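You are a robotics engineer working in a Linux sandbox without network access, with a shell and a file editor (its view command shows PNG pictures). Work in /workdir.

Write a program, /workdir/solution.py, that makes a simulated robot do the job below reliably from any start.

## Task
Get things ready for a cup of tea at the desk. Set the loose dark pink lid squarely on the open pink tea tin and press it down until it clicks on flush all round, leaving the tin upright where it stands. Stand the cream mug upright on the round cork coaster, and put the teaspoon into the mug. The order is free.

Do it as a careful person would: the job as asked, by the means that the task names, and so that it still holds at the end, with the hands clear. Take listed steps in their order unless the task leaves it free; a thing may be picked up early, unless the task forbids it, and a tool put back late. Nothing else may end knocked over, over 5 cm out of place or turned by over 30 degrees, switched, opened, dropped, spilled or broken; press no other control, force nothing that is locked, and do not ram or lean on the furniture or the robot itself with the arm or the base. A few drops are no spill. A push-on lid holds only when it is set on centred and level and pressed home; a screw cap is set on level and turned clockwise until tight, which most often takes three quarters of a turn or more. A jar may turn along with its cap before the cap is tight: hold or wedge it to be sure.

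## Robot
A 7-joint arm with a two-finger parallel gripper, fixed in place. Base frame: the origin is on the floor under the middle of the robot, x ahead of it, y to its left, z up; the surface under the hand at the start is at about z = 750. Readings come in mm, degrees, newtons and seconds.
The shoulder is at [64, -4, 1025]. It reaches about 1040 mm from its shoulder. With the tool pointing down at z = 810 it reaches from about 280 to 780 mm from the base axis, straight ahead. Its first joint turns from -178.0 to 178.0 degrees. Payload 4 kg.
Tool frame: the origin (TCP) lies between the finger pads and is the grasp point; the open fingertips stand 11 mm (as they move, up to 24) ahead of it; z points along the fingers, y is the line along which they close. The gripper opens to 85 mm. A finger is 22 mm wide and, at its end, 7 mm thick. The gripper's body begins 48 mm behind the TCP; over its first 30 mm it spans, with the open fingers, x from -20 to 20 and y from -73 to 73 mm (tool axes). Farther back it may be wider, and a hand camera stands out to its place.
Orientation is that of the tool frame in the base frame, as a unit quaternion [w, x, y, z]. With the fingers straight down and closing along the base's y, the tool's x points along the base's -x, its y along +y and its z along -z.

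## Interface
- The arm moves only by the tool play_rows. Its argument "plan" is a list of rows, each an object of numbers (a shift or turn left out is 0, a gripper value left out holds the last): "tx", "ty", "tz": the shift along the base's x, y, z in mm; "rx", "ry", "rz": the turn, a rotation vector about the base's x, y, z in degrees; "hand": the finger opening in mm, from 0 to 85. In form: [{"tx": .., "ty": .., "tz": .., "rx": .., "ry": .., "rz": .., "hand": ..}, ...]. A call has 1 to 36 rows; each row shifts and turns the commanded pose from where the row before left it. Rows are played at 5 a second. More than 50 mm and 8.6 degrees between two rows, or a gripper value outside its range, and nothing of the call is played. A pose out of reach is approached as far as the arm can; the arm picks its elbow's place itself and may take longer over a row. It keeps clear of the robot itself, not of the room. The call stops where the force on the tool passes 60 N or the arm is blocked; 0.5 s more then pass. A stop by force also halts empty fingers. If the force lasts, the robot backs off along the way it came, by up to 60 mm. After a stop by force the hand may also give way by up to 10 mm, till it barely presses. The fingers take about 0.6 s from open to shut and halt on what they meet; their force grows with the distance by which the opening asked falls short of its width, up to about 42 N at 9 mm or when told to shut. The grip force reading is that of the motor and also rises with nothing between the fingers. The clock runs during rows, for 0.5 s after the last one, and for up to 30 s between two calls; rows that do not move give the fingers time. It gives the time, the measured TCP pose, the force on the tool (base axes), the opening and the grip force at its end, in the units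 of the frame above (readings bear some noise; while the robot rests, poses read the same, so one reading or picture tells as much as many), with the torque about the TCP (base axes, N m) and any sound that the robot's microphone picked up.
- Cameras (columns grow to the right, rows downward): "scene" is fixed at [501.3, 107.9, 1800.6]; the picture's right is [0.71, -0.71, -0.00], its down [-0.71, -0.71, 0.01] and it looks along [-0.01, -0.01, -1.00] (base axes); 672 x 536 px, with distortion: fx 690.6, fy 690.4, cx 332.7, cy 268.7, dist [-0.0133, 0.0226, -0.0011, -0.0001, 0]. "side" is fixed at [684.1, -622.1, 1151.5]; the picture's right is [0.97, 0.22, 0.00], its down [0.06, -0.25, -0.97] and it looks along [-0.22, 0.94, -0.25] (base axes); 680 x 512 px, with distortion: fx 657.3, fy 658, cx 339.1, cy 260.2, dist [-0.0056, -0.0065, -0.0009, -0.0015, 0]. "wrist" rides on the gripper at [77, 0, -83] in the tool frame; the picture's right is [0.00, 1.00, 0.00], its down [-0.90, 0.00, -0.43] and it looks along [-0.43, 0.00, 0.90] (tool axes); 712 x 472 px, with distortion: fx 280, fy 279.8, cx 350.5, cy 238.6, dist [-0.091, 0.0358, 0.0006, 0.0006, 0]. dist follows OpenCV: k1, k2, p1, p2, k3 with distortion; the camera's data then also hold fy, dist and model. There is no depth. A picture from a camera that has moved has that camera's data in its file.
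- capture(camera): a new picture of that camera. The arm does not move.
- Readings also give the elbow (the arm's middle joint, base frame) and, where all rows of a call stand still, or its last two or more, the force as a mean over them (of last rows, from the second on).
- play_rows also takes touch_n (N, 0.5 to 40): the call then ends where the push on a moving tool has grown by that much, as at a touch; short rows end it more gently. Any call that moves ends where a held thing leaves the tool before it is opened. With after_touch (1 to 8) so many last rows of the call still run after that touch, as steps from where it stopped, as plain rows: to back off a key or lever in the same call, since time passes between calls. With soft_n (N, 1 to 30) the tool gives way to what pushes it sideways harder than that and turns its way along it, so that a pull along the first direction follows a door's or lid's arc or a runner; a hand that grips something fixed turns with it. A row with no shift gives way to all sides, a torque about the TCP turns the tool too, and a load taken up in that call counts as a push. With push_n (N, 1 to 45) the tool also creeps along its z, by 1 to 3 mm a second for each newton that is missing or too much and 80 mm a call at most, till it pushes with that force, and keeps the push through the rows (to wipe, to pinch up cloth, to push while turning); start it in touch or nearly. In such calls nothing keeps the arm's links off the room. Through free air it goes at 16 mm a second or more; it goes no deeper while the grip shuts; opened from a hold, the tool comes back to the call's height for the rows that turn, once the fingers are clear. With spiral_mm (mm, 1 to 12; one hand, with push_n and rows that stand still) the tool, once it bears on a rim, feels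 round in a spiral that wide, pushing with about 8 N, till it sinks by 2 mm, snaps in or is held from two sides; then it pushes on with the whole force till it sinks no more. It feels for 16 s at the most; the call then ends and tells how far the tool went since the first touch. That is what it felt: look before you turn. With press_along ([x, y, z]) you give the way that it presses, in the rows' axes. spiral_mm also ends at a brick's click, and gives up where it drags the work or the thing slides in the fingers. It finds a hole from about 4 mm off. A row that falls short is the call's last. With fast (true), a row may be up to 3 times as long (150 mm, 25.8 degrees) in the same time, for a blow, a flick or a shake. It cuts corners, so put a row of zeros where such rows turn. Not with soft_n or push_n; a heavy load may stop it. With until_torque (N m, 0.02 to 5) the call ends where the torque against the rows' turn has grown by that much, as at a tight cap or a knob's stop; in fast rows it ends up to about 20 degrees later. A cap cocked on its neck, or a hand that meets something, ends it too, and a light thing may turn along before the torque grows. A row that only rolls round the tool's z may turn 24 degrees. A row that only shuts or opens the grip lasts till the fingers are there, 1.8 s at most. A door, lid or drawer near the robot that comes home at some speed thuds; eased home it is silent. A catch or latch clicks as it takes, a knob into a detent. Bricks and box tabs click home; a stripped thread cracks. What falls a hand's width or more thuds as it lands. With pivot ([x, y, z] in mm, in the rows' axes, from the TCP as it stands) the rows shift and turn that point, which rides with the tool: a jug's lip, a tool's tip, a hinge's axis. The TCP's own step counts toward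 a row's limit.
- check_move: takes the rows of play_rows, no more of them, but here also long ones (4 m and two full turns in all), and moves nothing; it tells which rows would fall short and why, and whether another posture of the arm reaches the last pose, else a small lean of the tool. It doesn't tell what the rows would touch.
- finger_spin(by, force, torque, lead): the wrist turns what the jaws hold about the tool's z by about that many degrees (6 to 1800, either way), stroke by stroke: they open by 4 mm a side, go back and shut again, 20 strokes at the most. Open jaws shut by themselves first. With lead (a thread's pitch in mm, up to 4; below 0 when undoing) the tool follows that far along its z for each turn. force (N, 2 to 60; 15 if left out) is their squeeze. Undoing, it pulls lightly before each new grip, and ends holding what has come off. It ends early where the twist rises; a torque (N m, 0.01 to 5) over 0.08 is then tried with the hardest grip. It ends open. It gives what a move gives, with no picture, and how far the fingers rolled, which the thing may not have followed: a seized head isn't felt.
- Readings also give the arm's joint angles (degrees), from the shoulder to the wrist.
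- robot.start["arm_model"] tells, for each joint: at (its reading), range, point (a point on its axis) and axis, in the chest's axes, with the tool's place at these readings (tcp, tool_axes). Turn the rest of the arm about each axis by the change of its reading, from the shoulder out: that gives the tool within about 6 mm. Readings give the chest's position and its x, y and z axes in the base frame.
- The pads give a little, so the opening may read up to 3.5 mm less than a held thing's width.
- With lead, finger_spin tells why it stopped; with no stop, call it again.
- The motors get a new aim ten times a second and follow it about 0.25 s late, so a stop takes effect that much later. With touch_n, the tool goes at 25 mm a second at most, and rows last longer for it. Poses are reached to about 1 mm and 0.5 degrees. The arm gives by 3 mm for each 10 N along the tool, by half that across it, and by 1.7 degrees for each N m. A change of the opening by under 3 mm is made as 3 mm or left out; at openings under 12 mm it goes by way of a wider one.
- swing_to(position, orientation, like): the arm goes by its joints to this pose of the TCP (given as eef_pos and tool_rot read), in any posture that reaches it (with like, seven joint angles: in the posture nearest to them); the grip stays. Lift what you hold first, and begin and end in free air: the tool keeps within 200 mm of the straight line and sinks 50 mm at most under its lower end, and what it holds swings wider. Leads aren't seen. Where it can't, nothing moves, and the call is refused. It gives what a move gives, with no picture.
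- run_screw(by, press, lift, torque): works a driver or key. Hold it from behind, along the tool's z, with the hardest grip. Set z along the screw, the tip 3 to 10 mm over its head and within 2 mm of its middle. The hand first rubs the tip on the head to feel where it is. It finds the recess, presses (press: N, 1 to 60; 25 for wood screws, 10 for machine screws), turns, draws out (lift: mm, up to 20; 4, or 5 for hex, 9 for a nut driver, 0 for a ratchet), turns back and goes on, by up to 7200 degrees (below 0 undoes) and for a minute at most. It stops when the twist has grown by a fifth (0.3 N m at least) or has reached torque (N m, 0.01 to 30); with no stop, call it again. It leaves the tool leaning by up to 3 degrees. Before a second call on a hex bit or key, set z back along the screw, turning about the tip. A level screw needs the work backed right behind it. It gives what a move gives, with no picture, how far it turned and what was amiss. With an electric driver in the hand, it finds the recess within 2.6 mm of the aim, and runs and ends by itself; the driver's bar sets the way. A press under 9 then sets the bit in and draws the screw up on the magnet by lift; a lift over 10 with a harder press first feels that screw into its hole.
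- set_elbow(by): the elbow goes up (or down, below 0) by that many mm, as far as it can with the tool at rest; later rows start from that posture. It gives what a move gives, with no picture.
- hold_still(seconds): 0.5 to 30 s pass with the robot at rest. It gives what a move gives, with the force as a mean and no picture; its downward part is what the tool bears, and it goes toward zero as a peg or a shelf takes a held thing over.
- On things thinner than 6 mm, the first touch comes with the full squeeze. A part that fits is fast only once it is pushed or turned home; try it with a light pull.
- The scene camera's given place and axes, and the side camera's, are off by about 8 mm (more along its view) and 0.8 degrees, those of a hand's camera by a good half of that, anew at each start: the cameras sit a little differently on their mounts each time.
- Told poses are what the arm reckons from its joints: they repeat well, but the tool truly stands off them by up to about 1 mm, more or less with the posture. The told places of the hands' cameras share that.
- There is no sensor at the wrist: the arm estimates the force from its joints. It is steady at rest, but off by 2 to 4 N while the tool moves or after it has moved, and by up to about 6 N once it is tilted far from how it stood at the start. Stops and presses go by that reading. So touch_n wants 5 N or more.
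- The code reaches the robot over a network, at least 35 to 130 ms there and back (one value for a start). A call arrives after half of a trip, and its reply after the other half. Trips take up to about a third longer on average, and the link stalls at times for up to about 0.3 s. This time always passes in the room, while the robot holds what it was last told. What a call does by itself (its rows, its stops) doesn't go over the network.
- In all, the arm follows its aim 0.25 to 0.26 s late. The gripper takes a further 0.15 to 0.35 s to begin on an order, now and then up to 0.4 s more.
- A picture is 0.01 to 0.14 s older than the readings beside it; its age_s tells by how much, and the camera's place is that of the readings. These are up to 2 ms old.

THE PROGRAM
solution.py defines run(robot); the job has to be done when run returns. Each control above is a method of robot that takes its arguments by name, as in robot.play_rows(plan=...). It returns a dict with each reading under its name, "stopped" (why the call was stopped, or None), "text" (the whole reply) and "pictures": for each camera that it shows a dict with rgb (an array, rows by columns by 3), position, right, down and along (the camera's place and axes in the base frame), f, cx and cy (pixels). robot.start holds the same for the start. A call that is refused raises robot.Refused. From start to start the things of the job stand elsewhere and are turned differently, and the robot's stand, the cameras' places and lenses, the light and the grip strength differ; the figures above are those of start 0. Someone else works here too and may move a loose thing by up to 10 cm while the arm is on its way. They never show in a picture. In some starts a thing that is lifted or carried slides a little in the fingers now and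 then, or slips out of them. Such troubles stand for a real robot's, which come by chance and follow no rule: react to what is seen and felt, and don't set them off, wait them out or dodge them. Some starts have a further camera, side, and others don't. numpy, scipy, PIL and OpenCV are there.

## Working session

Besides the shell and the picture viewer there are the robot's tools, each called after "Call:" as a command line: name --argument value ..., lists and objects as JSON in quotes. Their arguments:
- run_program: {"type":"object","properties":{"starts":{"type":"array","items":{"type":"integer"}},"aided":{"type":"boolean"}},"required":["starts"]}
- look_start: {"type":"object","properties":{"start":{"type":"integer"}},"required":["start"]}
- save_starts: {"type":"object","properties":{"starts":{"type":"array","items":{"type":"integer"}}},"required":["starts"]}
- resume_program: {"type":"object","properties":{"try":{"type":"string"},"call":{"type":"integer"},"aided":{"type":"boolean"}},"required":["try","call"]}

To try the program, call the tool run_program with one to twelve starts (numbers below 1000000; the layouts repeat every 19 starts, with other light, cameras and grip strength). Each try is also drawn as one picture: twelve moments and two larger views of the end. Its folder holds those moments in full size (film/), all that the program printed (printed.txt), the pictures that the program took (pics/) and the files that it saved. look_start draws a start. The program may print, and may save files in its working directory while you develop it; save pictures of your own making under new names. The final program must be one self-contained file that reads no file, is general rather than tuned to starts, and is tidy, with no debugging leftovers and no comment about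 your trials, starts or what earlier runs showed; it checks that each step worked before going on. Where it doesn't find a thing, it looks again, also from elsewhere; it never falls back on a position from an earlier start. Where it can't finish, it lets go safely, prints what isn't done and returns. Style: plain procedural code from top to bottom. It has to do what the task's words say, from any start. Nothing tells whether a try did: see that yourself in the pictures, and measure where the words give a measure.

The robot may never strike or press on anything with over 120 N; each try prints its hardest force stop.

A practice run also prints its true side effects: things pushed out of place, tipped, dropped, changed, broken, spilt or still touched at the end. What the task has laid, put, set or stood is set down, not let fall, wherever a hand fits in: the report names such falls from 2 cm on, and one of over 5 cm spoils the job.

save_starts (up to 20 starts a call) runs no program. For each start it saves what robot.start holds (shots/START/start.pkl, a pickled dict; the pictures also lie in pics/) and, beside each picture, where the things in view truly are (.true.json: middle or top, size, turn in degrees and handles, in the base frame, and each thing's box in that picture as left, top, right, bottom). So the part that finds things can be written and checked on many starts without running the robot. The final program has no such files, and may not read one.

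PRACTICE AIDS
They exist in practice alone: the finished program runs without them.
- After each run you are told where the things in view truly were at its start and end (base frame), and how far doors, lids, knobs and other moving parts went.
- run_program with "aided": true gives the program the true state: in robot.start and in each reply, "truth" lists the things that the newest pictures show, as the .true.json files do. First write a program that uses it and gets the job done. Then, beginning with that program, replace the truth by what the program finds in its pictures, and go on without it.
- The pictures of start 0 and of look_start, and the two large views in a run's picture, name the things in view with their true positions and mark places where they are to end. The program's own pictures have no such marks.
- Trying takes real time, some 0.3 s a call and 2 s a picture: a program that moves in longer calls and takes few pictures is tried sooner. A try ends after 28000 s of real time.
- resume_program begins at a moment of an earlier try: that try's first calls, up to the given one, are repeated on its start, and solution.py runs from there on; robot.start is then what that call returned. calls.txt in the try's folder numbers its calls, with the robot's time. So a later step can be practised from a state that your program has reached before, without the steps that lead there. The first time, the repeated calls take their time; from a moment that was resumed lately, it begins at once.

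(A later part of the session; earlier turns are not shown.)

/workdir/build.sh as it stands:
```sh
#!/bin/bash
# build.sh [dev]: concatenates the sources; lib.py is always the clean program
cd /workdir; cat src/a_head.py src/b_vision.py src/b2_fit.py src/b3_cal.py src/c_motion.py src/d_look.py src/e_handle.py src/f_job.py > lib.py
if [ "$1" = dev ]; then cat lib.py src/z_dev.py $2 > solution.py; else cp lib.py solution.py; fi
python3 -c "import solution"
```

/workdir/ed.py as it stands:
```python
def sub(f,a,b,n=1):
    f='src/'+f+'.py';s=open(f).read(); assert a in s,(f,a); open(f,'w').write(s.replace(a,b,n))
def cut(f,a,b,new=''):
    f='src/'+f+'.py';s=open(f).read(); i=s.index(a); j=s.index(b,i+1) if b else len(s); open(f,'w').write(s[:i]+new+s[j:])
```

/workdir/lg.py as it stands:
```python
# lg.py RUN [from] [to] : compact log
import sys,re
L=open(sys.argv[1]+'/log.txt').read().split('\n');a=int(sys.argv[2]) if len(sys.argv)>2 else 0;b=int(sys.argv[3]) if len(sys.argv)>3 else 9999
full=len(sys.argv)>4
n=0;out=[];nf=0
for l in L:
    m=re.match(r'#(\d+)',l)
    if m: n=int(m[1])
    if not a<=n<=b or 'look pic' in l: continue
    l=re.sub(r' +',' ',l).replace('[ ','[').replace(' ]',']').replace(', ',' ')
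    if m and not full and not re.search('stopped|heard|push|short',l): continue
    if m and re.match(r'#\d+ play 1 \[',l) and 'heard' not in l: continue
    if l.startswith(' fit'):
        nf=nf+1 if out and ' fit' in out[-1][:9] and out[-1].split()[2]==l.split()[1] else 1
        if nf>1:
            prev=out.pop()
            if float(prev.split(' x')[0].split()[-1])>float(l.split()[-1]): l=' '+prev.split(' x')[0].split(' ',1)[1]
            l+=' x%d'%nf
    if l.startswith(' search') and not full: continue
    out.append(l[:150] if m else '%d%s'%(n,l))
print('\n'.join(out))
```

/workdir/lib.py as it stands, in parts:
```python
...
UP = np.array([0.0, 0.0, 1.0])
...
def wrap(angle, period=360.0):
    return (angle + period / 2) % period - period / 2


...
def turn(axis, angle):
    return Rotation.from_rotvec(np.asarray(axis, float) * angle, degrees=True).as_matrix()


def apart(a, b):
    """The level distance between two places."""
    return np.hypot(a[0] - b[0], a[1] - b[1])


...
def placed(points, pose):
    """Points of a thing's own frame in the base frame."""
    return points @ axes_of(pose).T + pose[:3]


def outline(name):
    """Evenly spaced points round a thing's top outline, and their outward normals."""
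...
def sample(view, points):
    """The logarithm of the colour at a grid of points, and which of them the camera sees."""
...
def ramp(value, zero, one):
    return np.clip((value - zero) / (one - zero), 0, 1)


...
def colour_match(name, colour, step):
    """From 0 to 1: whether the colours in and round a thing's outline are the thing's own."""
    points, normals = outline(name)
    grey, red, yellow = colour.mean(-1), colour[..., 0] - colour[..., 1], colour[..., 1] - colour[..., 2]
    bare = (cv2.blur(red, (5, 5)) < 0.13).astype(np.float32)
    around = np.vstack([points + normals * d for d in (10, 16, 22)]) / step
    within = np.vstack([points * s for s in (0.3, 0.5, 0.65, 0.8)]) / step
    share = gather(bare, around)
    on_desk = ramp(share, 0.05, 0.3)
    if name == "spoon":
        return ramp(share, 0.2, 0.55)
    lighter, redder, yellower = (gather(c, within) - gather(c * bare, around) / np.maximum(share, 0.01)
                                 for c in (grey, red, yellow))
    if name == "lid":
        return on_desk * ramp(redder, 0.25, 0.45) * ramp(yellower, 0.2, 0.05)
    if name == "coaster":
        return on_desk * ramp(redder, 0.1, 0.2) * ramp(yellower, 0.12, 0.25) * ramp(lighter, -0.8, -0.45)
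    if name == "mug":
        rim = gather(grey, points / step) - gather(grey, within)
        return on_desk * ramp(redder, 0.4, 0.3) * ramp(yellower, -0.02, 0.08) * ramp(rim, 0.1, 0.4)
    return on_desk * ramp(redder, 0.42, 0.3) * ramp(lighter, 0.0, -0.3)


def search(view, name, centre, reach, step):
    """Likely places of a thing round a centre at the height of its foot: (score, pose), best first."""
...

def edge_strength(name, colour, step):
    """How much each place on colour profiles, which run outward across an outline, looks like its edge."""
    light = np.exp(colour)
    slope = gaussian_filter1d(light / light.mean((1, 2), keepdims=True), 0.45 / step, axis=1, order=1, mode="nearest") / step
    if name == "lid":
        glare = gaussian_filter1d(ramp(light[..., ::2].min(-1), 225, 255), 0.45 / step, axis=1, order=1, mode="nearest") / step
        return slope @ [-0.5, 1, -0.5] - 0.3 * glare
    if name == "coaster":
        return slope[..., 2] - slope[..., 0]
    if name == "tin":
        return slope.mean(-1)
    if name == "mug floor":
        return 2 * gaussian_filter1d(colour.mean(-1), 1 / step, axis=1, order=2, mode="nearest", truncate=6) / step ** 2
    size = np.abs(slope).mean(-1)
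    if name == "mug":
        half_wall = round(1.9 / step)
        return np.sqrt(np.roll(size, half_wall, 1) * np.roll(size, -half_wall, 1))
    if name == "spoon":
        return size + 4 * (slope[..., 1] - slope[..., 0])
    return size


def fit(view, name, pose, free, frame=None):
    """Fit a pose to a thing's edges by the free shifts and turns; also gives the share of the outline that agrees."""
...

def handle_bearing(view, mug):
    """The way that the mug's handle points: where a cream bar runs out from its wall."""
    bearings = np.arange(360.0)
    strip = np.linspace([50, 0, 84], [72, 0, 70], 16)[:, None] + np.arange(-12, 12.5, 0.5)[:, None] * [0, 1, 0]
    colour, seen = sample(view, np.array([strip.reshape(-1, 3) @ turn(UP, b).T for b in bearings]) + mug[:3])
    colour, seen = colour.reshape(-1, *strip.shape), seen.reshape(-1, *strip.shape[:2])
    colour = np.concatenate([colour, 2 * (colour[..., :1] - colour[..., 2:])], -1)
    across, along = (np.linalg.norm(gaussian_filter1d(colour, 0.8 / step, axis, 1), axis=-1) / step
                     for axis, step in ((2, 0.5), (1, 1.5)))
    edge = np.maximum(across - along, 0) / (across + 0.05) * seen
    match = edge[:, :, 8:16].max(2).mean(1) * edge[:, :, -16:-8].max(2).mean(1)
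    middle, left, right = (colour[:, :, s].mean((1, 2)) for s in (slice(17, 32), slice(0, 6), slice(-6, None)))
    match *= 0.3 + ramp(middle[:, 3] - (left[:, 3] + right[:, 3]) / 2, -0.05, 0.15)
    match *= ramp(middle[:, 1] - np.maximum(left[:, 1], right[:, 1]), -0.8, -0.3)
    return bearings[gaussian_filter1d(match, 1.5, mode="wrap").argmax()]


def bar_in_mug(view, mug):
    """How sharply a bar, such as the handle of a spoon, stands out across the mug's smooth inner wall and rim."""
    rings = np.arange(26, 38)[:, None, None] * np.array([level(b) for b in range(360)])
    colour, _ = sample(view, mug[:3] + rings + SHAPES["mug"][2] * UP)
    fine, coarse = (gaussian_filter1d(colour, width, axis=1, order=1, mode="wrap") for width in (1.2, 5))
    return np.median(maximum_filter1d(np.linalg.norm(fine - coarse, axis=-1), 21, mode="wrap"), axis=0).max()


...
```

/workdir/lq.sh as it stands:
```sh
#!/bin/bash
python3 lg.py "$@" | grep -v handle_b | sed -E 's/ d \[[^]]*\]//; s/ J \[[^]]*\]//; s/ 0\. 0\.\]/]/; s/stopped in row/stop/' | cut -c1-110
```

Call:
run_program --starts '[0,1,3,10,11,12]'

```text
start 0: the program ran to its end; ended at 699 s after 442 calls; force stops 0; side effects: none; picture: runs/018_start0/film.png
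truly, at the start (base frame, mm): tea tin middle [544.0, 310.0, 806.0], turned 16.0 degrees; mug middle [683.0, -24.0, 797.0], turned 54.0 degrees; coaster middle [494.0, 165.0, 753.0], turned 173.0 degrees; teaspoon middle [444.0, 498.0, 757.0], turned -173.0 degrees; lid middle [382.0, 382.0, 759.0], turned -45.0 degrees
truly, at the end (base frame, mm): tea tin middle [545.0, 310.0, 806.0], turned 16.0 degrees; mug middle [484.0, 179.0, 803.0], turned 126.0 degrees; coaster middle [494.0, 165.0, 753.0], turned 173.0 degrees; teaspoon middle [492.0, 177.0, 822.0], turned -109.0 degrees; lid middle [545.0, 310.0, 857.0], turned -74.0 degrees; wide desk drawer key middle [480.0, 107.0, 685.0], turned to -0.0 degrees (shut 0.0, open 90.0); memory stick middle [576.0, 412.0, 754.0], turned 40.0 degrees; mouse battery cover middle [665.0, 378.0, 777.0], turned -37.0 degrees; pen middle [728.0, 304.0, 755.0], turned 35.0 degrees; mouse middle [679.0, 396.0, 759.0], turned -37.0 degrees; left mouse button middle [683.0, 425.0, 775.0], slid to -0.0 (shut 0.0, open 1.0); right mouse button middle [705.0, 408.0, 775.0], slid to -0.0 (shut 0.0, open 1.0); eraser middle [565.0, 487.0, 755.0], turned -37.0 degrees; scroll wheel middle [696.0, 419.0, 773.0], turned to 0.0 degrees (shut 0.0, open 360.0)
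truly, parts that move: small desk drawer key turns from 0 (shut) to 90 (open) degrees: -0 at the start, -0 to -0 on the way, -0 at the end; small desk drawer slides from 0 (shut) to 340 (open) mm: 0 at the start, 0 to 0 on the way, 0 at the end; wide desk drawer key turns from 0 (shut) to 90 (open) degrees: -0 at the start, -0 to -0 on the way, -0 at the end; notebook cover turns from 0 (shut) to 170 (open) degrees: -0 at the start, -0 to -0 on the way, -0 at the end; right mouse button slides from 0 (shut) to 1 (open) mm: -0 at the start, -0 to -0 on the way, -0 at the end; scroll wheel turns from 0 (shut) to 360 (open) degrees: 0 at the start, 0 to 0 on the way, 0 at the end; left mouse button slides from 0 (shut) to 1 (open) mm: -0 at the start, -0 to -0 on the way, -0 at the end; wide desk drawer slides from 0 (shut) to 340 (open) mm: 0 at the start, 0 to 0 on the way, 0 at the end
Setback: the lid slipped out of the fingers
Setback: the fingers missed the lid
Setback: the lid is nowhere to be seen
Setback: the lid is nowhere to be seen
Setback: the arm did not get where it should (None)
Setback: the spoon slipped out of the fingers
All is ready for tea.

start 1: the program ran to its end; ended at 501 s after 332 calls; force stops 0; side effects: teaspoon is still touched; picture: runs/018_start1/film.png
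truly, at the start (base frame, mm): tea tin middle [322.0, 358.0, 806.0], turned 11.0 degrees; mug middle [760.0, 112.0, 797.0], turned 83.0 degrees; coaster middle [541.0, 171.0, 753.0], turned 70.0 degrees; teaspoon middle [207.0, 695.0, 757.0], turned 150.0 degrees
truly, at the end (base frame, mm): 
truly, parts that move: small desk drawer key turns from 0 (shut) to 90 (open) degrees: -0 at the start, -0 to -0 on the way, -0 at the end; small desk drawer slides from 0 (shut) to 340 (open) mm: 0 at the start, 0 to 0 on the way, 0 at the end; notebook cover turns from 0 (shut) to 170 (open) degrees: -0 at the start, -0 to -0 on the way, -0 at the end; wide desk drawer key turns from 0 (shut) to 90 (open) degrees: -0 at the start, -0 to -0 on the way, -0 at the end; right mouse button slides from 0 (shut) to 1 (open) mm: -0 at the start, -0 to -0 on the way, -0 at the end; scroll wheel turns from 0 (shut) to 360 (open) degrees: 0 at the start, 0 to 0 on the way, 0 at the end; left mouse button slides from 0 (shut) to 1 (open) mm: -0 at the start, -0 to -0 on the way, -0 at the end; wide desk drawer slides from 0 (shut) to 340 (open) mm: 0 at the start, 0 to 0 on the way, 0 at the end
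Setback: the lid slipped out of the fingers
Setback: the lid is nowhere to be seen
Setback: the lid is nowhere to be seen
Setback: the lid is nowhere to be seen
Setback: the lid is nowhere to be seen
.py", line 994, in spoon_in_mug
    look_into_mug(job)
    ~~~~~~~~~~~~~^^^^^
  File "solution.py", line 976, in look_into_mug
    mug = locate(job, "mug")
  File "solution.py", line 653, in locate
    pose = inspect(job, name, near)
  File "solution.py", line 604, in inspect
    travel(job, *stance)
    ~~~~~~^^^^^^^^^^^^^^
  File "solution.py", line 514, in travel
    stopped = play(job, rows_through(job, path + ends[1:], 35 if job["load"] is None else 20))
  File "solution.py", line 1123, in play
    rows=[dict(r) for r in rows[:k+3]][:33]; rows[max(k-1,0)]['hand']=85. if n!='spoon' else 30.
                                             ~~~~^^^^^^^^^^^^
IndexError: list index out of range

start 3: the program ran to its end; ended at 331 s after 216 calls; force stops 0; side effects: none; picture: runs/018_start3/film.png
truly, at the start (base frame, mm): tea tin middle [381.0, 292.0, 806.0], turned 115.0 degrees; mug middle [706.0, 49.0, 797.0], turned -63.0 degrees; coaster middle [605.0, 268.0, 753.0], turned 73.0 degrees; teaspoon middle [288.0, 554.0, 757.0], turned 96.0 degrees
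truly, at the end (base frame, mm): tea tin middle [383.0, 291.0, 806.0], turned 114.0 degrees; mug middle [621.0, 277.0, 803.0], turned 28.0 degrees; coaster middle [605.0, 268.0, 753.0], turned 73.0 degrees; teaspoon middle [605.0, 281.0, 822.0], turned -62.0 degrees; lid middle [383.0, 291.0, 857.0], turned 24.0 degrees; pen middle [728.0, 375.0, 755.0], turned 35.0 degrees; mouse battery cover middle [665.0, 449.0, 777.0], turned -37.0 degrees; wide desk drawer key middle [480.0, 178.0, 685.0], turned to -0.0 degrees (shut 0.0, open 90.0); memory stick middle [572.0, 482.0, 754.0], turned 25.0 degrees; mouse middle [679.0, 467.0, 759.0], turned -37.0 degrees; right mouse button middle [705.0, 479.0, 775.0], slid to -0.0 (shut 0.0, open 1.0); left mouse button middle [683.0, 496.0, 775.0], slid to -0.0 (shut 0.0, open 1.0); scroll wheel middle [696.0, 489.0, 773.0], turned to 0.0 degrees (shut 0.0, open 360.0); notebook cover middle [849.0, 311.0, 767.0], turned to -0.0 degrees (shut 0.0, open 170.0); leather notebook middle [848.0, 312.0, 758.0], turned -49.0 degrees; eraser middle [565.0, 557.0, 755.0], turned -37.0 degrees
truly, parts that move: small desk drawer key turns from 0 (shut) to 90 (open) degrees: -0 at the start, -0 to -0 on the way, -0 at the end; small desk drawer slides from 0 (shut) to 340 (open) mm: 0 at the start, 0 to 0 on the way, 0 at the end; wide desk drawer key turns from 0 (shut) to 90 (open) degrees: -0 at the start, -0 to -0 on the way, -0 at the end; notebook cover turns from 0 (shut) to 170 (open) degrees: -0 at the start, -0 to -0 on the way, -0 at the end; right mouse button slides from 0 (shut) to 1 (open) mm: -0 at the start, -0 to -0 on the way, -0 at the end; scroll wheel turns from 0 (shut) to 360 (open) degrees: 0 at the start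, 0 to 0 on the way, 0 at the end; left mouse button slides from 0 (shut) to 1 (open) mm: -0 at the start, -0 to -0 on the way, -0 at the end; wide desk drawer slides from 0 (shut) to 340 (open) mm: 0 at the start, 0 to 0 on the way, 0 at the end
Setback: the lid slipped out of the fingers
Setback: the arm did not get where it should (None)
Setback: the spoon slipped out of the fingers
All is ready for tea.

start 10: the program ran to its end; ended at 202 s after 136 calls; force stops 0; side effects: spare mug is still touched; picture: runs/018_start10/film.png
truly, at the start (base frame, mm): tea tin middle [454.0, 331.0, 806.0], turned 64.0 degrees; mug middle [889.0, 37.0, 797.0], turned -35.0 degrees; coaster middle [620.0, 84.0, 753.0], turned 126.0 degrees; teaspoon middle [138.0, 561.0, 757.0], turned -19.0 degrees; lid middle [382.0, 453.0, 759.0], turned -45.0 degrees
truly, at the end (base frame, mm): tea tin middle [456.0, 330.0, 806.0], turned 64.0 degrees; mug middle [915.0, -40.0, 797.0], turned -18.0 degrees; coaster middle [620.0, 84.0, 753.0], turned 126.0 degrees; teaspoon middle [138.0, 561.0, 757.0], turned -19.0 degrees; phone middle [997.0, 134.0, 754.0], turned -51.0 degrees; small desk drawer key middle [792.0, -134.0, 685.0], turned to -0.0 degrees (shut 0.0, open 90.0); small desk drawer middle [796.0, 75.0, 638.0], slid to 0.0 (shut 0.0, open 340.0); notebook cover middle [850.0, 321.0, 767.0], turned to -0.0 degrees (shut 0.0, open 170.0); leather notebook middle [848.0, 322.0, 758.0], turned -50.0 degrees; desk lamp switch middle [1145.0, 245.0, 772.0], slid to -0.0 (shut 0.0, open 2.0); desk lamp middle [1083.0, 304.0, 978.0], turned -100.0 degrees; pen middle [728.0, 375.0, 755.0], turned 35.0 degrees
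truly, parts that move: small desk drawer key turns from 0 (shut) to 90 (open) degrees: -0 at the start, -0 to -0 on the way, -0 at the end; small desk drawer slides from 0 (shut) to 340 (open) mm: 0 at the start, 0 to 0 on the way, 0 at the end; wide desk drawer key turns from 0 (shut) to 90 (open) degrees: -0 at the start, -0 to -0 on the way, -0 at the end; notebook cover turns from 0 (shut) to 170 (open) degrees: -0 at the start, -0 to -0 on the way, -0 at the end; right mouse button slides from 0 (shut) to 1 (open) mm: -0 at the start, -0 to -0 on the way, -0 at the end; scroll wheel turns from 0 (shut) to 360 (open) degrees: 0 at the start, 0 to 0 on the way, 0 at the end; left mouse button slides from 0 (shut) to 1 (open) mm: -0 at the start, -0 to -0 on the way, -0 at the end; wide desk drawer slides from 0 (shut) to 340 (open) mm: 0 at the start, 0 to 0 on the way, 0 at the end
Setback: the lid slipped out of the fingers
Setback: the mug is no longer where it was
Setback: the fingers met something above the mug
Setback: the arm did not get where it should (None)
Setback: the arm did not get where it should (None)
Setback: the arm did not get where it should (None)
Setback: the arm did not get where it should (None)
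Not done: the mug on the coaster, the spoon in the mug.

start 11: the program ran to its end; ended at 457 s after 312 calls; force stops 0; side effects: none; picture: runs/018_start11/film.png
truly, at the start (base frame, mm): tea tin middle [557.0, 359.0, 806.0], turned 117.0 degrees; mug middle [790.0, -58.0, 797.0], turned -35.0 degrees; coaster middle [554.0, 172.0, 753.0], turned -7.0 degrees; teaspoon middle [421.0, 555.0, 757.0], turned 41.0 degrees
truly, at the end (base frame, mm): 
truly, parts that move: small desk drawer key turns from 0 (shut) to 90 (open) degrees: -0 at the start, -0 to -0 on the way, -0 at the end; wide desk drawer key turns from 0 (shut) to 90 (open) degrees: -0 at the start, -0 to -0 on the way, -0 at the end; small desk drawer slides from 0 (shut) to 340 (open) mm: 0 at the start, 0 to 0 on the way, 0 at the end; notebook cover turns from 0 (shut) to 170 (open) degrees: -0 at the start, -0 to -0 on the way, -0 at the end; right mouse button slides from 0 (shut) to 1 (open) mm: -0 at the start, -0 to -0 on the way, -0 at the end; scroll wheel turns from 0 (shut) to 360 (open) degrees: 0 at the start, 0 to 0 on the way, 0 at the end; left mouse button slides from 0 (shut) to 1 (open) mm: -0 at the start, -0 to -0 on the way, -0 at the end; wide desk drawer slides from 0 (shut) to 340 (open) mm: 0 at the start, 0 to 0 on the way, 0 at the end
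Setback: the lid slipped out of the fingers
Setback: there is no room to take the lid
Setback: there is no room to take the lid
Setback: there is no room to take the lid
Setback: the lid is nowhere to be seen
Setback: the mug is no longer where it was
Setback: the mug slipped out of the fingers
Setback: the mug does not stand in the middle of the coaster
Setback: the spoon slipped out of the fingers
Not done: the lid pressed onto the tin.

start 12: the program ran to its end; ended at 532 s after 357 calls; force stops 0; side effects: coaster was pushed out of place; picture: runs/018_start12/film.png
truly, at the start (base frame, mm): tea tin middle [553.0, 364.0, 806.0], turned -77.0 degrees; mug middle [803.0, -34.0, 797.0], turned -19.0 degrees; coaster middle [601.0, 187.0, 753.0], turned -103.0 degrees; teaspoon middle [198.0, 712.0, 757.0], turned 97.0 degrees
truly, at the end (base frame, mm): tea tin middle [553.0, 368.0, 806.0], turned -79.0 degrees; mug middle [514.0, 237.0, 803.0], turned -171.0 degrees; coaster middle [534.0, 249.0, 753.0], turned -104.0 degrees; teaspoon middle [525.0, 250.0, 822.0], turned -88.0 degrees; lid middle [553.0, 368.0, 857.0], turned -169.0 degrees; wide desk drawer key middle [516.0, 213.0, 685.0], turned to -0.0 degrees (shut 0.0, open 90.0); memory stick middle [607.0, 518.0, 754.0], turned 25.0 degrees; pen middle [764.0, 410.0, 755.0], turned 35.0 degrees; mouse battery cover middle [700.0, 484.0, 777.0], turned -37.0 degrees; mouse middle [714.0, 502.0, 759.0], turned -37.0 degrees; left mouse button middle [718.0, 531.0, 775.0], slid to -0.0 (shut 0.0, open 1.0); right mouse button middle [740.0, 514.0, 775.0], slid to -0.0 (shut 0.0, open 1.0)
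truly, parts that move: small desk drawer key turns from 0 (shut) to 90 (open) degrees: -0 at the start, -0 to -0 on the way, -0 at the end; small desk drawer slides from 0 (shut) to 340 (open) mm: 0 at the start, 0 to 0 on the way, 0 at the end; wide desk drawer key turns from 0 (shut) to 90 (open) degrees: -0 at the start, -0 to -0 on the way, -0 at the end; notebook cover turns from 0 (shut) to 170 (open) degrees: -0 at the start, -0 to -0 on the way, -0 at the end; right mouse button slides from 0 (shut) to 1 (open) mm: -0 at the start, -0 to -0 on the way, -0 at the end; left mouse button slides from 0 (shut) to 1 (open) mm: -0 at the start, -0 to -0 on the way, -0 at the end; scroll wheel turns from 0 (shut) to 360 (open) degrees: 0 at the start, 0 to 0 on the way, 0 at the end; wide desk drawer slides from 0 (shut) to 340 (open) mm: 0 at the start, 0 to 0 on the way, 0 at the end
Setback: the lid slipped out of the fingers
Setback: the mug does not stand in the middle of the coaster
Setback: the coaster is nowhere to be seen
Setback: the spoon slipped out of the fingers
Setback: the spoon is out of reach
Setback: the mug is nowhere to be seen
Setback: the mug has been moved
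Setback: the mug does not stand in the middle of the coaster
Setback: the fingers met something above the mug
Not done: the mug on the coaster.
```

```bash
cd /workdir; grep -n "SETBACK\|DROP" runs/018_start10/log.txt | cut -c1-100; python3 lg.py runs/018_start10 108 140 | cut -c1-150
```

```text
73:!!! DROP lid [393.7, 429.1, 895.3]
75:!!! SETBACK the lid slipped out of the fingers
169:!!! SETBACK the mug is no longer where it was
196:!!! SETBACK the fingers met something above the mug
219:!!! DROP mug [820.4, 159.6, 856.3]
221:!!! SETBACK the arm did not get where it should (None)
223:!!! SETBACK the arm did not get where it should (None)
225:!!! SETBACK the arm did not get where it should (None)
227:!!! SETBACK the arm did not get where it should (None)
108 fit mug [904.3 -25.2 749.9 0. 0. 0.] d [0.9 -0.2 -6.1 0. 0. 0.] 0.98 x3
108 handle_bearing 312.0
111 fit mug [904.5 -24.9 750.4 0. 0. 0.] d [-0.2 -1.8 -5.6 0. 0. 0.] 0.99 x3
111 handle_bearing 84.0
114 fit mug [904.4 -25.5 749.7 84. 0. 0.] d [0.1 -0. -0.3 0. 0. 0.] 0.97 x2
#118 play 9 {'touch_n': 6} [905.3 -26.4 833.9] F [-0.4 -1.2 1.1] w 85.2 J [-25 78 -38 36 -11 46 73] stopped in row 4: the force on the tool changed by
118!!! SETBACK the fingers met something above the mug
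122 fit mug [906.3 -25.5 750. 0. 0. 0.] d [-0.2 -1. -6. 0. 0. 0.] 0.99 x3
122 handle_bearing 85.0
125 fit mug [906.5 -26.1 750.1 85. 0. 0.] d [-0. 0. 0.1 0. 0. 0.] 0.97 x2
130 set_hold mug [-59. -0.5 50.] [50.2 0.4 41.3]
132!!! DROP mug [820.4 159.6 856.3]
133!!! SETBACK the arm did not get where it should (None)
134!!! SETBACK the arm did not get where it should (None)
135!!! SETBACK the arm did not get where it should (None)
136!!! SETBACK the arm did not get where it should (None)
136cpu 7.35453277
136
```

View /workdir/runs/018_start10/film.png

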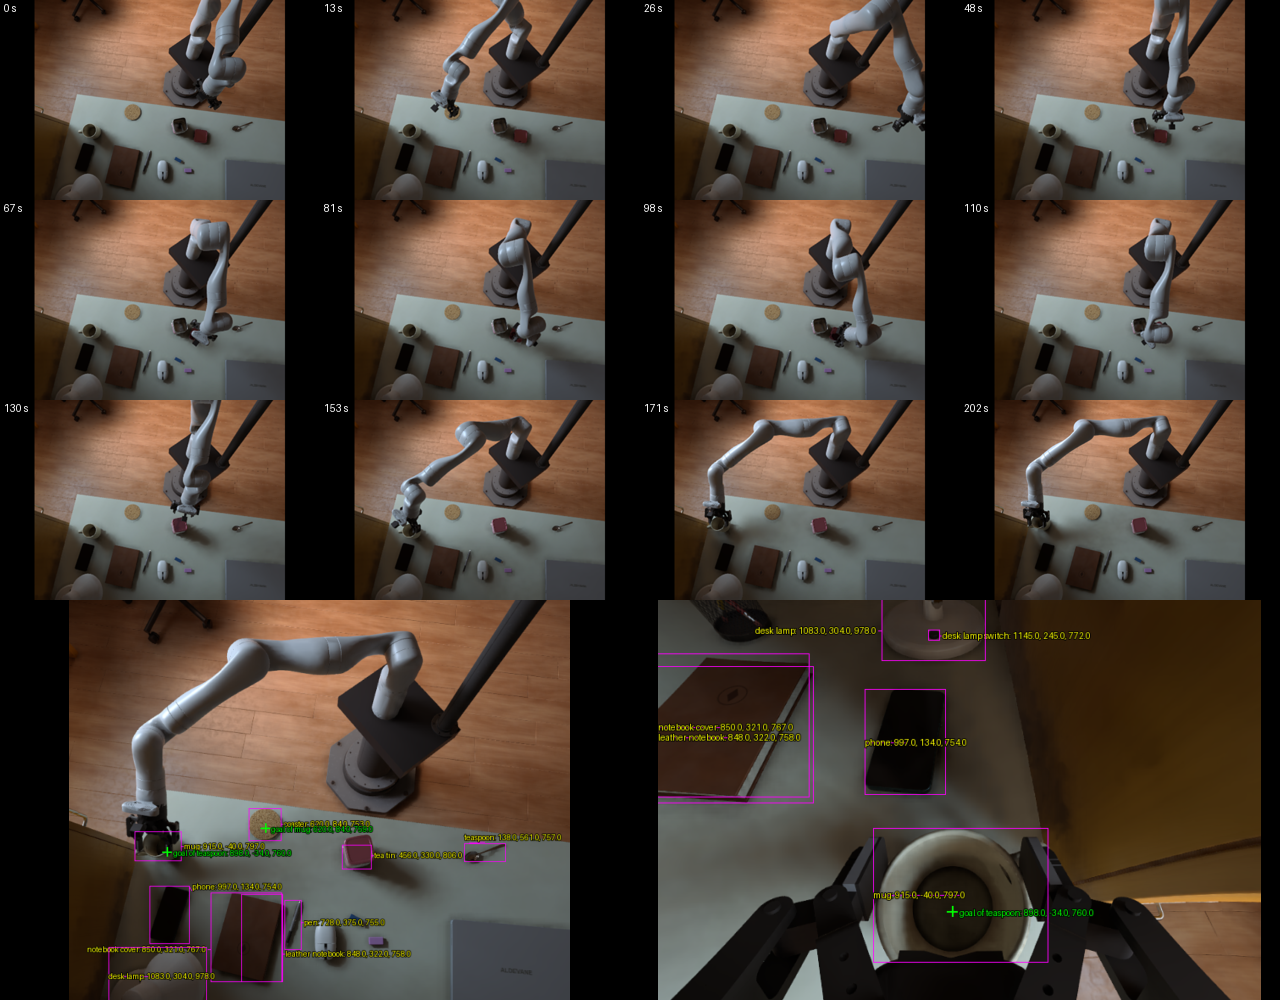

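```bash
cd /workdir && sed -n 205,227p runs/018_start10/log.txt | grep -v "fit mug" | cut -c1-190; python3 - <<'EOF'
import pickle,numpy as np,cv2
from PIL import Image
V={v['n']:v for v in pickle.load(open('runs/018_start10/views.pkl','rb'))}
print(list(V))
ims=[(255*(V[n]['rgb'][60:420,130:570]/255)**.6).astype(np.uint8) for n in (109,112,123)]
Image.fromarray(np.hstack(ims)).save('v/a.png')
EOF
```

```text
    handle_bearing 85.0
#124 play 10  [906.4, -25.5, 891.9] F [-0.1, -1.0, 1.6] w 85.2 J [-24  74 -37  34 -10  50  69]
#125 play 1  [906.6, -25.5, 891.5] F [-0.1, -1.1, 1.9] w 85.2 J [-24  74 -37  34 -10  50  69]
    look pic 126
#127 play 2  [906.9, -25.7, 871.2] F [-0.4, -0.5, 2.2] w 85.2 J [-25  75 -38  34 -11  49  70]
#128 play 8 {'touch_n': 8} [906.9, -26.9, 833.8] F [0.2, -1.0, 2.3] w 85.2 J [-25  78 -38  35 -11  47  73]
#129 play 6 {'touch_n': 6} [905.9, -25.8, 826.4] F [0.2, -2.7, 2.6] w 85.2 J [-25  79 -38  35 -11  46  74]
#130 play 2  [906.1, -26.6, 827.3] F [0.2, -0.1, 0.7] w 78.9 J [-25  79 -38  35 -11  46  74]
    set_hold mug [-59.   -0.5  50. ] [50.2  0.4 41.3]
#131 play 2  [905.7, -25.3, 846.2] F [0.9, -0.7, -2.5] w 78.9 J [-24  77 -37  35 -10  48  71]
#132 play 20  [820.4, 159.6, 856.3] F [0.8, -2.3, 1.1] w 85.2 J [ 20  53  13  71 -13  22  -1]
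!!! DROP mug [820.4, 159.6, 856.3]
#133 play 2  [819.7, 160.5, 857.9] F [0.3, -2.0, 3.6] w 74.4 J [ 20  53  13  71 -13  22  -1]
!!! SETBACK the arm did not get where it should (None)
#134 play 21  [907.3, -20.4, 858.5] F [-2.9, 3.5, 14.1] w 73.5 J [-25  77 -40  34  -9  48  71]
!!! SETBACK the arm did not get where it should (None)
#135 play 3  [908.6, -23.7, 857.8] F [-0.7, 5.0, 23.1] w 74.1 J [-25  77 -40  35  -9  47  72]
!!! SETBACK the arm did not get where it should (None)
#136 play 3  [909.1, -23.2, 854.3] F [2.8, 8.8, 30.4] w 75.3 J [-25  77 -40  35  -9  47  72]
!!! SETBACK the arm did not get where it should (None)
[5, 8, 11, 14, 17, 20, 23, 26, 29, 32, 35, 38, 51, 61, 64, 72, 75, 86, 98, 101, 104, 109, 112, 115, 123, 126]
```

View /workdir/v/a.png

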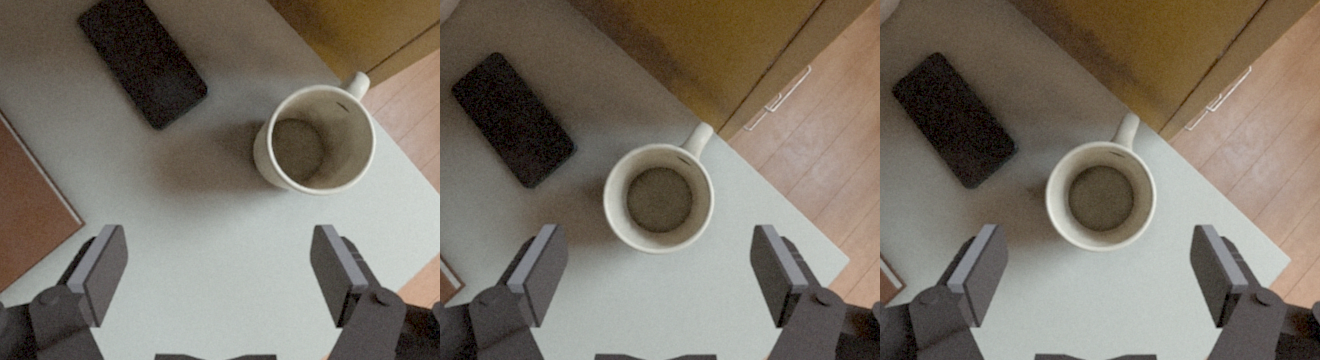

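```bash
cd /workdir && cat > mg_data.py <<'EOF'
import os; os.environ['OMP_NUM_THREADS']='1'
import pickle,glob,re; from lib import *
D=[]
for f in sorted(glob.glob('runs/0*/views.pkl')):
    r,s=re.search(r'(\d+)_start(\d+)',f).groups(); seen=[]
    V=pickle.load(open(f,'rb'))
    for v,w in zip(V,V[1:]+V[-1:]):
        m=w['things'].get('mug')
        if m is None or v['load'] or apart(m,v['origin'])>25 or v['origin'][2]<980: continue
        q,sh=fit(v,'mug',m,[X,Y])
        if sh<.75 or sum(apart(q,x)<1 for x in seen)>=2: continue
        seen.append(q); D.append((f'{r}/{s}:{v["n"]}',v,q))
pickle.dump(D,open('mg.pkl','wb')); print(len(D))
EOF
python3 mg_data.py; cat > t53.py <<'EOF'
import os,sys; os.environ['OMP_NUM_THREADS']='1'
import pickle; from lib import *
D=pickle.load(open('mg.pkl','rb'))
bearings = np.arange(360.0)
strip = np.linspace([50, 0, 84], [72, 0, 70], 16)[:, None] + np.arange(-12, 12.5, 0.5)[:, None] * [0, 1, 0]
P=np.array([strip.reshape(-1, 3) @ turn(UP, b).T for b in bearings])
def hb(view,mug,sa,c,gate,al=1):
    colour, seen = sample(view, P + mug[:3])
    colour, seen = colour.reshape(-1, *strip.shape), seen.reshape(-1, *strip.shape[:2])
    colour = np.concatenate([colour, 2 * (colour[..., :1] - colour[..., 2:])], -1)
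    if sa: colour=gaussian_filter1d(colour,sa,1)
    across, along = (np.linalg.norm(gaussian_filter1d(colour, 0.8 / step, axis, 1), axis=-1) / step for axis, step in ((2, 0.5), (1, 1.5)))
    edge = np.maximum(across - al*along, 0) / (across + c) * seen
    if gate&4: edge=edge-edge[:,:,np.r_[0:4,45:49]].mean(2,keepdims=True)
    match = np.maximum(edge[:, :, 8:16].max(2).mean(1),0) * np.maximum(edge[:, :, -16:-8].max(2).mean(1),0)
    middle, left, right = (colour[:, :, s].mean((1, 2)) for s in (slice(17, 32), slice(0, 6), slice(-6, None)))
    if gate&1: match *= 0.3 + ramp(middle[:, 3] - (left[:, 3] + right[:, 3]) / 2, -0.05, 0.15)
    match *= ramp(middle[:, 1] - np.maximum(left[:, 1], right[:, 1]), -0.8, -0.3)
    if gate&2:
        rim=np.median(sample(view,placed(outline('mug')[0],mug)[None])[0][0],0); d=middle[:,:3]-rim
        match*=0.1+ramp(d.mean(1),-1.1,-.6)*ramp(np.abs(d[:,0]-d[:,2]),.25,.1)
    return gaussian_filter1d(match, 1.5, mode="wrap")
if __name__=='__main__':
  cfg=[(0,.05,1),(2,.05,1),(2,.05,0),(2,.05,2),(2,.05,4),(2,.05,6),(2,.05,7),(2,.03,6),(2,.05,6,2),(0,.05,6)]
  M=np.array([[hb(v,m,*c) for t,v,m in D] for c in cfg]); B=M.argmax(2)
  ref=(M/M.max(2,keepdims=True)).sum(0).argmax(1)
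  near=np.abs(wrap(bearings[None]-ref[:,None]))<15
  for c,m in zip(cfg,M):
    r=(m*near).max(1)/(m*~near).max(1); o=r.argsort()[:4]; print(c,np.percentile(r,[10,50]).round(1),*['%s %.1f'%(D[i][0],r[i]) for i in o])
EOF
python3 t53.py
```

```text
173
(0, 0.05, 1) [1.2 2.8] 018/10:112 0.5 018/10:123 0.5 018/0:389 0.5 018/0:366 0.8
(2, 0.05, 1) [1.2 3.5] 018/10:112 0.6 018/10:123 0.6 018/0:389 0.7 018/10:126 0.7
(2, 0.05, 0) [1.4 2.5] 018/10:115 0.7 018/0:440 0.9 009/2:128 0.9 018/12:183 1.0
(2, 0.05, 2) [1.7 3.5] 018/10:115 0.5 018/11:223 0.9 009/2:128 1.0 009/2:97 1.1
(2, 0.05, 4) [1.6 5.1] 018/0:440 0.7 017/11:384 0.9 018/10:115 0.9 014/15:134 0.9
(2, 0.05, 6) [2.1 7. ] 018/0:389 1.0 018/0:366 1.0 013/6:106 1.2 009/2:97 1.2
(2, 0.05, 7) [ 5.1 20.3] 018/10:115 1.1 017/18:126 1.4 014/15:300 2.2 018/0:440 2.3
(2, 0.03, 6) [1.7 5. ] 018/0:389 0.8 018/0:366 0.8 013/6:106 0.9 017/15:123 0.9
(2, 0.05, 6, 2) [ 2.3 10.4] 018/0:366 1.0 018/0:389 1.0 018/0:440 1.1 009/2:97 1.1
(0, 0.05, 6) [1.8 4.9] 018/10:115 0.7 018/12:212 0.8 018/12:183 0.8 018/11:223 1.0
```

```bash
cd /workdir && sed -i 's/^  cfg=.*/  cfg=[(2,.05,7),(2,.05,7,2),(2,.08,7,2),(3,.05,7,2),(2,.08,6,2),(2,.12,7,2),(2,.08,7,3),(2,.08,5,2)]/' t53.py && sed -i "s/^D=pickle.*/D=[d for d in pickle.load(open('mg.pkl','rb')) if d[1]['hand'][0][2]>905]/" t53.py && python3 t53.py
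```

```text
(2, 0.05, 7) [ 5.1 20.3] 017/18:126 1.4 014/15:300 1.6 018/0:440 2.3 018/12:212 2.3
(2, 0.05, 7, 2) [ 6.1 27.2] 014/15:300 1.3 017/18:126 1.5 018/0:440 1.8 018/0:366 2.8
(2, 0.08, 7, 2) [ 6.8 36. ] 014/15:300 1.3 017/18:126 1.6 018/0:440 1.7 018/0:366 3.2
(3, 0.05, 7, 2) [ 5.7 28.6] 017/18:126 1.4 014/15:300 1.6 018/0:440 2.2 018/0:366 2.4
(2, 0.08, 6, 2) [ 2.6 13. ] 018/0:440 1.1 018/0:366 1.1 018/0:389 1.2 009/2:97 1.3
(2, 0.12, 7, 2) [ 7.2 46.9] 014/15:300 1.2 018/0:440 1.7 017/18:126 1.7 008/1:82 3.3
(2, 0.08, 7, 3) [ 7.9 54.2] 014/15:300 1.2 018/0:440 1.3 017/18:126 1.8 008/1:82 3.2
(2, 0.08, 5, 2) [ 2.1 18. ] 017/15:123 0.7 017/11:384 0.9 018/0:440 1.0 018/12:126 1.1
```

```bash
cd /workdir && cat > e1.py <<'EOF'
from ed import *
cut('b2_fit','def handle_bearing','def bar_in_mug','''def handle_bearing(view, mug):
    """The way that the mug's handle points: where a bar in the colour of the rim runs out from the wall."""
    strip = np.linspace([50, 0, 84], [72, 0, 70], 16)[:, None] + np.arange(-12, 12.5, 0.5)[:, None] * [0, 1, 0]
    colour, seen = sample(view, np.array([strip.reshape(-1, 3) @ turn(UP, b).T for b in range(360)]) + mug[:3])
    colour = gaussian_filter1d(colour.reshape(-1, *strip.shape), 2, axis=1)
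    colour = np.concatenate([colour, 2 * (colour[..., :1] - colour[..., 2:])], -1)
    across, along = (np.linalg.norm(derivative(colour, 0.8, step, axis), axis=-1) for axis, step in ((2, 0.5), (1, 1.5)))
    edge = np.maximum(across - 2 * along, 0) / (across + 0.1) * seen.reshape(across.shape)
    edge -= edge[:, :, np.r_[0:4, -4:0]].mean(2, keepdims=True)
    match = np.prod([np.maximum(edge[:, :, s].max(2).mean(1), 0) for s in (slice(8, 16), slice(-16, -8))], axis=0)
    middle, left, right = (colour[:, :, s].mean((1, 2)) for s in (slice(17, 32), slice(0, 6), slice(-6, None)))
    tint = middle[:, :3] - np.median(sample(view, placed(outline("mug")[0], mug)[None])[0][0], axis=0)
    match *= 0.1 + ramp(tint.mean(1), -1.1, -0.6) * ramp(np.abs(tint[:, 0] - tint[:, 2]), 0.25, 0.1)
    match *= 0.3 + ramp(middle[:, 3] - (left[:, 3] + right[:, 3]) / 2, -0.05, 0.15)
    match *= ramp(middle[:, 1] - np.maximum(left[:, 1], right[:, 1]), -0.8, -0.3)
    return float(gaussian_filter1d(match, 1.5, mode="wrap").argmax())


''')
sub('b2_fit','''def edge_strength(''','''def derivative(values, blur, step, axis=1):
    """The change per mm of values sampled a step apart, smoothed over a width of blur."""
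    return gaussian_filter1d(values, blur / step, axis=axis, order=1, mode="nearest") / step


def edge_strength(''')
sub('b2_fit','''gaussian_filter1d(light / light.mean((1, 2), keepdims=True), 0.45 / step, axis=1, order=1, mode="nearest") / step''','''derivative(light / light.mean((1, 2), keepdims=True), 0.45, step)''')
cut('b2_fit','''        glare = gauss''','''    if name == "coaster":''','''        glare = ramp(light[..., ::2].min(-1), 225, 255)
        return slope @ [-0.5, 1, -0.5] - 0.3 * derivative(glare, 0.45, step)
''')
EOF
python3 e1.py; ./build.sh dev; python3 - <<'EOF'
from t53 import *
print(max(abs(wrap(handle_bearing(v,m)-hb(v,m,2,.1,7,2).argmax())) for t,v,m in D[::3]))
EOF
grep -c "slipped" runs/00[789]*/log.txt runs/01[037]*/log.txt | grep -v ":0"; for s in 6 8 9; do grep -B4 "slipped" runs/010_start$s/log.txt | grep -v fit | cut -c1-100; done
```

```text
1.0
runs/010_start6/log.txt:1
runs/010_start8/log.txt:1
runs/010_start9/log.txt:1
#276 play 2  [274.7, 434.9, 775.9] F [0.5, 1.4, -1.4] w 8.5 J [ 81  46  29  99 -31  43  -5]
    set_hold spoon [33.9 -0.3 25.9] [-0.  -0.4  0.1]
#277 play 4  [274.4, 435.6, 814.8] F [0.5, 0.6, -3.9] w 8.5 J [ 83  42  31  97 -27  49  -8]
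#278 play 27  [517.2, 328.8, 904.1] F [0.9, -0.2, -2.1] w 0.0 J [ 53  44  34  74 -24  69  14] heard:
!!! SETBACK the spoon slipped out of the fingers
#118 play 3 {'touch_n': 7} [746.7, 23.6, 827.4] F [1.3, -1.0, 2.0] w 85.1 J [ 15  54  13  65   7  49
#119 play 2  [746.7, 23.5, 827.6] F [1.1, -0.9, 1.6] w 79.4 J [ 15  54  13  65   7  49 -55]
    set_hold mug [-26.2   0.5  73. ] [ 19.9  -0.1 140.1]
#120 play 4  [746.9, 22.9, 867.4] F [1.0, -0.6, 1.2] w 68.8 J [ 14  52  13  63   7  53 -54] stopped 
!!! SETBACK the mug slipped out of the fingers
#66 play 2  [381.6, 453.7, 765.2] F [0.9, -0.6, 0.3] w 81.6 J [ 59  51   7  82  -7  47 -94]
    set_hold lid [ 0.5  0.3 15.2] [ 0.2 -0.1  0.1]
#67 play 4  [382.6, 453.1, 805.5] F [-1.1, 1.3, -0.4] w 81.6 J [ 58  47   6  81  -5  52 -96]
#68 play 9  [379.2, 343.4, 903.5] F [0.2, 0.7, -0.5] w 15.6 J [  54   30   11   95   -7   56 -101] h
!!! SETBACK the lid slipped out of the fingers
```

```bash
cd /workdir && for s in 0 1 11; do echo == $s; n=$(python3 lg.py runs/018_start$s | grep -m1 DROP | grep -o '^[0-9]*'); ./lq.sh runs/018_start$s $((n-2)) $((n+32)) f | grep -v "^#.* play [12] " | cut -c1-100| head -24; done
```

```text
== 0
42 search tin 0.91 [545.4 308.7 15.] 0.22 [470.4 314.7 5.]
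42 fit tin [546. 309.5 750.3 15.7] 0.87 x3
42 fit lid [451.9 368.5 890.7 -89.8 -0.4 -0.2] 0.91
42 set_hold lid [-0.5 -0.7 15.2] [-0.4 -0.1 0.1]
#44 play 6 [498.9 341.4 901.6] F [0.4 -0.7 0.0] w 85.2
44!!! DROP lid [498.9 341.4 901.6]
45!!! SETBACK the lid slipped out of the fingers
#47 play 5 [499.1 341.5 967.8] F [0.3 0.1 -1.4] w 16.0
#49 play 19 [457.6 309.0 922.8] F [2.0 0.6 -1.0] w 85.2
50 search lid 0.01 [329. 531.3 5.] 0.00 [339.5 166.8 45.]
50 fit lid [315.2 153.6 759.9 23.6] 0.12 x9
#52 play 3 [457.8 308.8 923.6] F [1.6 1.7 -0.5] w 85.2
53 search lid 0.01 [320. 531.3 0.] 0.00 [338. 165.3 45.]
53 fit lid [301.3 562.1 735.6 -11.4] 0.24 x9
#55 play 4 [500.3 281.4 922.7] F [-0.4 -0.5 -0.8] w 85.2
56 search lid 0.15 [414.9 452.7 70.] 0.03 [671.4 263.7 65.]
56 fit lid [440.4 194.7 868.5 45.] 0.00 x9
#58 play 19 [440.7 -177.9 1056.0] F [0.8 0.7 0.6] w 85.2
#59 swin 0 [440.8 -177.5 1055.1] F [1.1 0.2 1.1] w 85.2
59 search lid 0.76 [325.7 563.5 70.] 0.05 [773.7 215.5 40.]
#61 play 33 [306.7 523.4 925.2] F [2.8 0.3 -0.1] w 85.2
62 search lid 0.88 [324.7 568.5 65.] 0.00 [150.7 384. 0.]
62 fit lid [325.6 566. 763.7 66.1] 0.79 x3
#65 play 6 [325.6 565.8 830.1] F [0.0 0.6 -0.8] w 0.0
== 1
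45 search tin 0.91 [323. 357.8 10.] 0.18 [374. 417.8 50.]
45 fit tin [321.8 357.5 748.7 11.1] 0.99 x3
45 fit lid [347.8 465.6 883.8 -44.8 0.3 0.2] 0.91
45 set_hold lid [-0.3 0. 23.2] [0.3 -0. 0.2]
#47 play 8 [331.6 388.7 906.8] F [0.1 0.7 -0.7] w 85.2
47!!! DROP lid [331.6 388.7 906.8]
48!!! SETBACK the lid slipped out of the fingers
#50 play 5 [332.2 388.3 972.1] F [-0.6 0.6 -1.5] w 16.0
#52 play 19 [296.1 339.2 922.8] F [0.2 -0.2 -1.3] w 85.2
53 search lid 0.59 [351.5 498.9 40.] 0.00 [225.5 342.9 85.]
53 fit lid [353.6 501. 750. 40.8] 0.94 x3
#55 play 7 [326.1 455.6 923.2] F [0.7 -0.6 -0.2] w 85.2
56 search lid 0.95 [354.1 501.5 40.] 0.01 [207.1 360.5 40.]
56 fit lid [353.7 499.9 758.9 42.] 1.00 x9
#58 play 7 [296.0 338.2 922.3] F [0.4 0.0 -0.2] w 85.2
59 search lid 0.59 [351.5 498.9 40.] 0.00 [225.5 342.9 85.]
59 fit lid [353.6 501. 750. 40.9] 0.91 x3
#61 play 7 [327.0 455.1 924.2] F [1.1 0.2 -0.9] w 85.2
62 search lid 0.95 [352.6 500. 40.] 0.01 [207.1 360.5 40.]
62 fit lid [353.6 499.9 758.5 42.] 0.99 x9
#64 play 8 [281.5 301.4 921.4] F [0.4 0.7 -0.8] w 85.2
65 search lid 0.00 [390.5 195.8 45.] 0.00 [237.5 386.3 85.]
65 fit lid [186.5 446.3 868.5 55.] 0.00 x9
#67 play 20 [440.4 -177.9 1055.3] F [0.5 0.5 -0.1] w 85.2
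== 11
#46 play 4 [417.4 418.1 804.9] F [-0.1 -0.8 -0.9] w 81.5
#47 play 17 [458.5 413.6 907.0] F [-0.2 -0.9 -0.8] w 81.5
48!!! DROP lid [458.5 413.6 907.0]
49!!! SETBACK the lid slipped out of the fingers
#51 play 5 [458.7 412.7 972.1] F [-0.2 -0.6 -0.6] w 16.0
#53 play 5 [422.0 376.2 922.9] F [-0.1 -1.1 -0.4] w 85.1
54 search lid 0.92 [502.5 445.7 30.] 0.00 [268.5 319.7 0.]
54 fit lid [502.1 445.8 758.1 32.5] 0.95 x9
#56 play 3 [421.3 375.7 923.7] F [0.0 -0.4 -0.4] w 85.1
57 search lid 0.92 [502.5 447.2 30.] 0.00 [268.5 322.7 20.]
57 fit lid [502.3 446. 757.3 32.6] 0.89 x9
#59 play 6 [522.0 332.7 924.4] F [0.0 -1.0 -0.4] w 85.1
60 search lid 0.20 [536.7 415.3 15.] 0.05 [724.2 295.3 40.]
60 fit lid [720.7 301.1 877.3 36.7] 0.41 x9
#62 play 21 [440.0 -177.9 1054.3] F [-0.4 0.1 0.0] w 85.1
#63 swin 0 [440.5 -177.6 1054.5] F [-1.1 -1.2 -0.6] w 85.1
63 search lid 0.89 [501.5 461.3 30.] 0.09 [809.5 275.3 40.]
#65 play 27 [471.1 429.6 924.2] F [-0.4 -1.8 -0.7] w 85.1
66 search lid 0.92 [503.5 446.8 30.] 0.00 [311.5 271.3 45.]
66 fit lid [503.9 446.9 759.4 32.] 0.96 x3
#69 play 9 [503.6 447.2 826.2] F [-0.3 -0.7 -0.7] w 0.0
#70 play 4 {'touch_n': 8} [503.7 446.9 807.2] F [-0.8 -0.7 0.8] w 0.0
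#71 play 11 {'touch_n': 6} [504.1 446.8 793.6] F [-0.5 -0.3 0.3] w 0.0
#73 play 5 [503.6 446.9 859.3] F [-0.8 -0.8 -0.4] w 16.0
```

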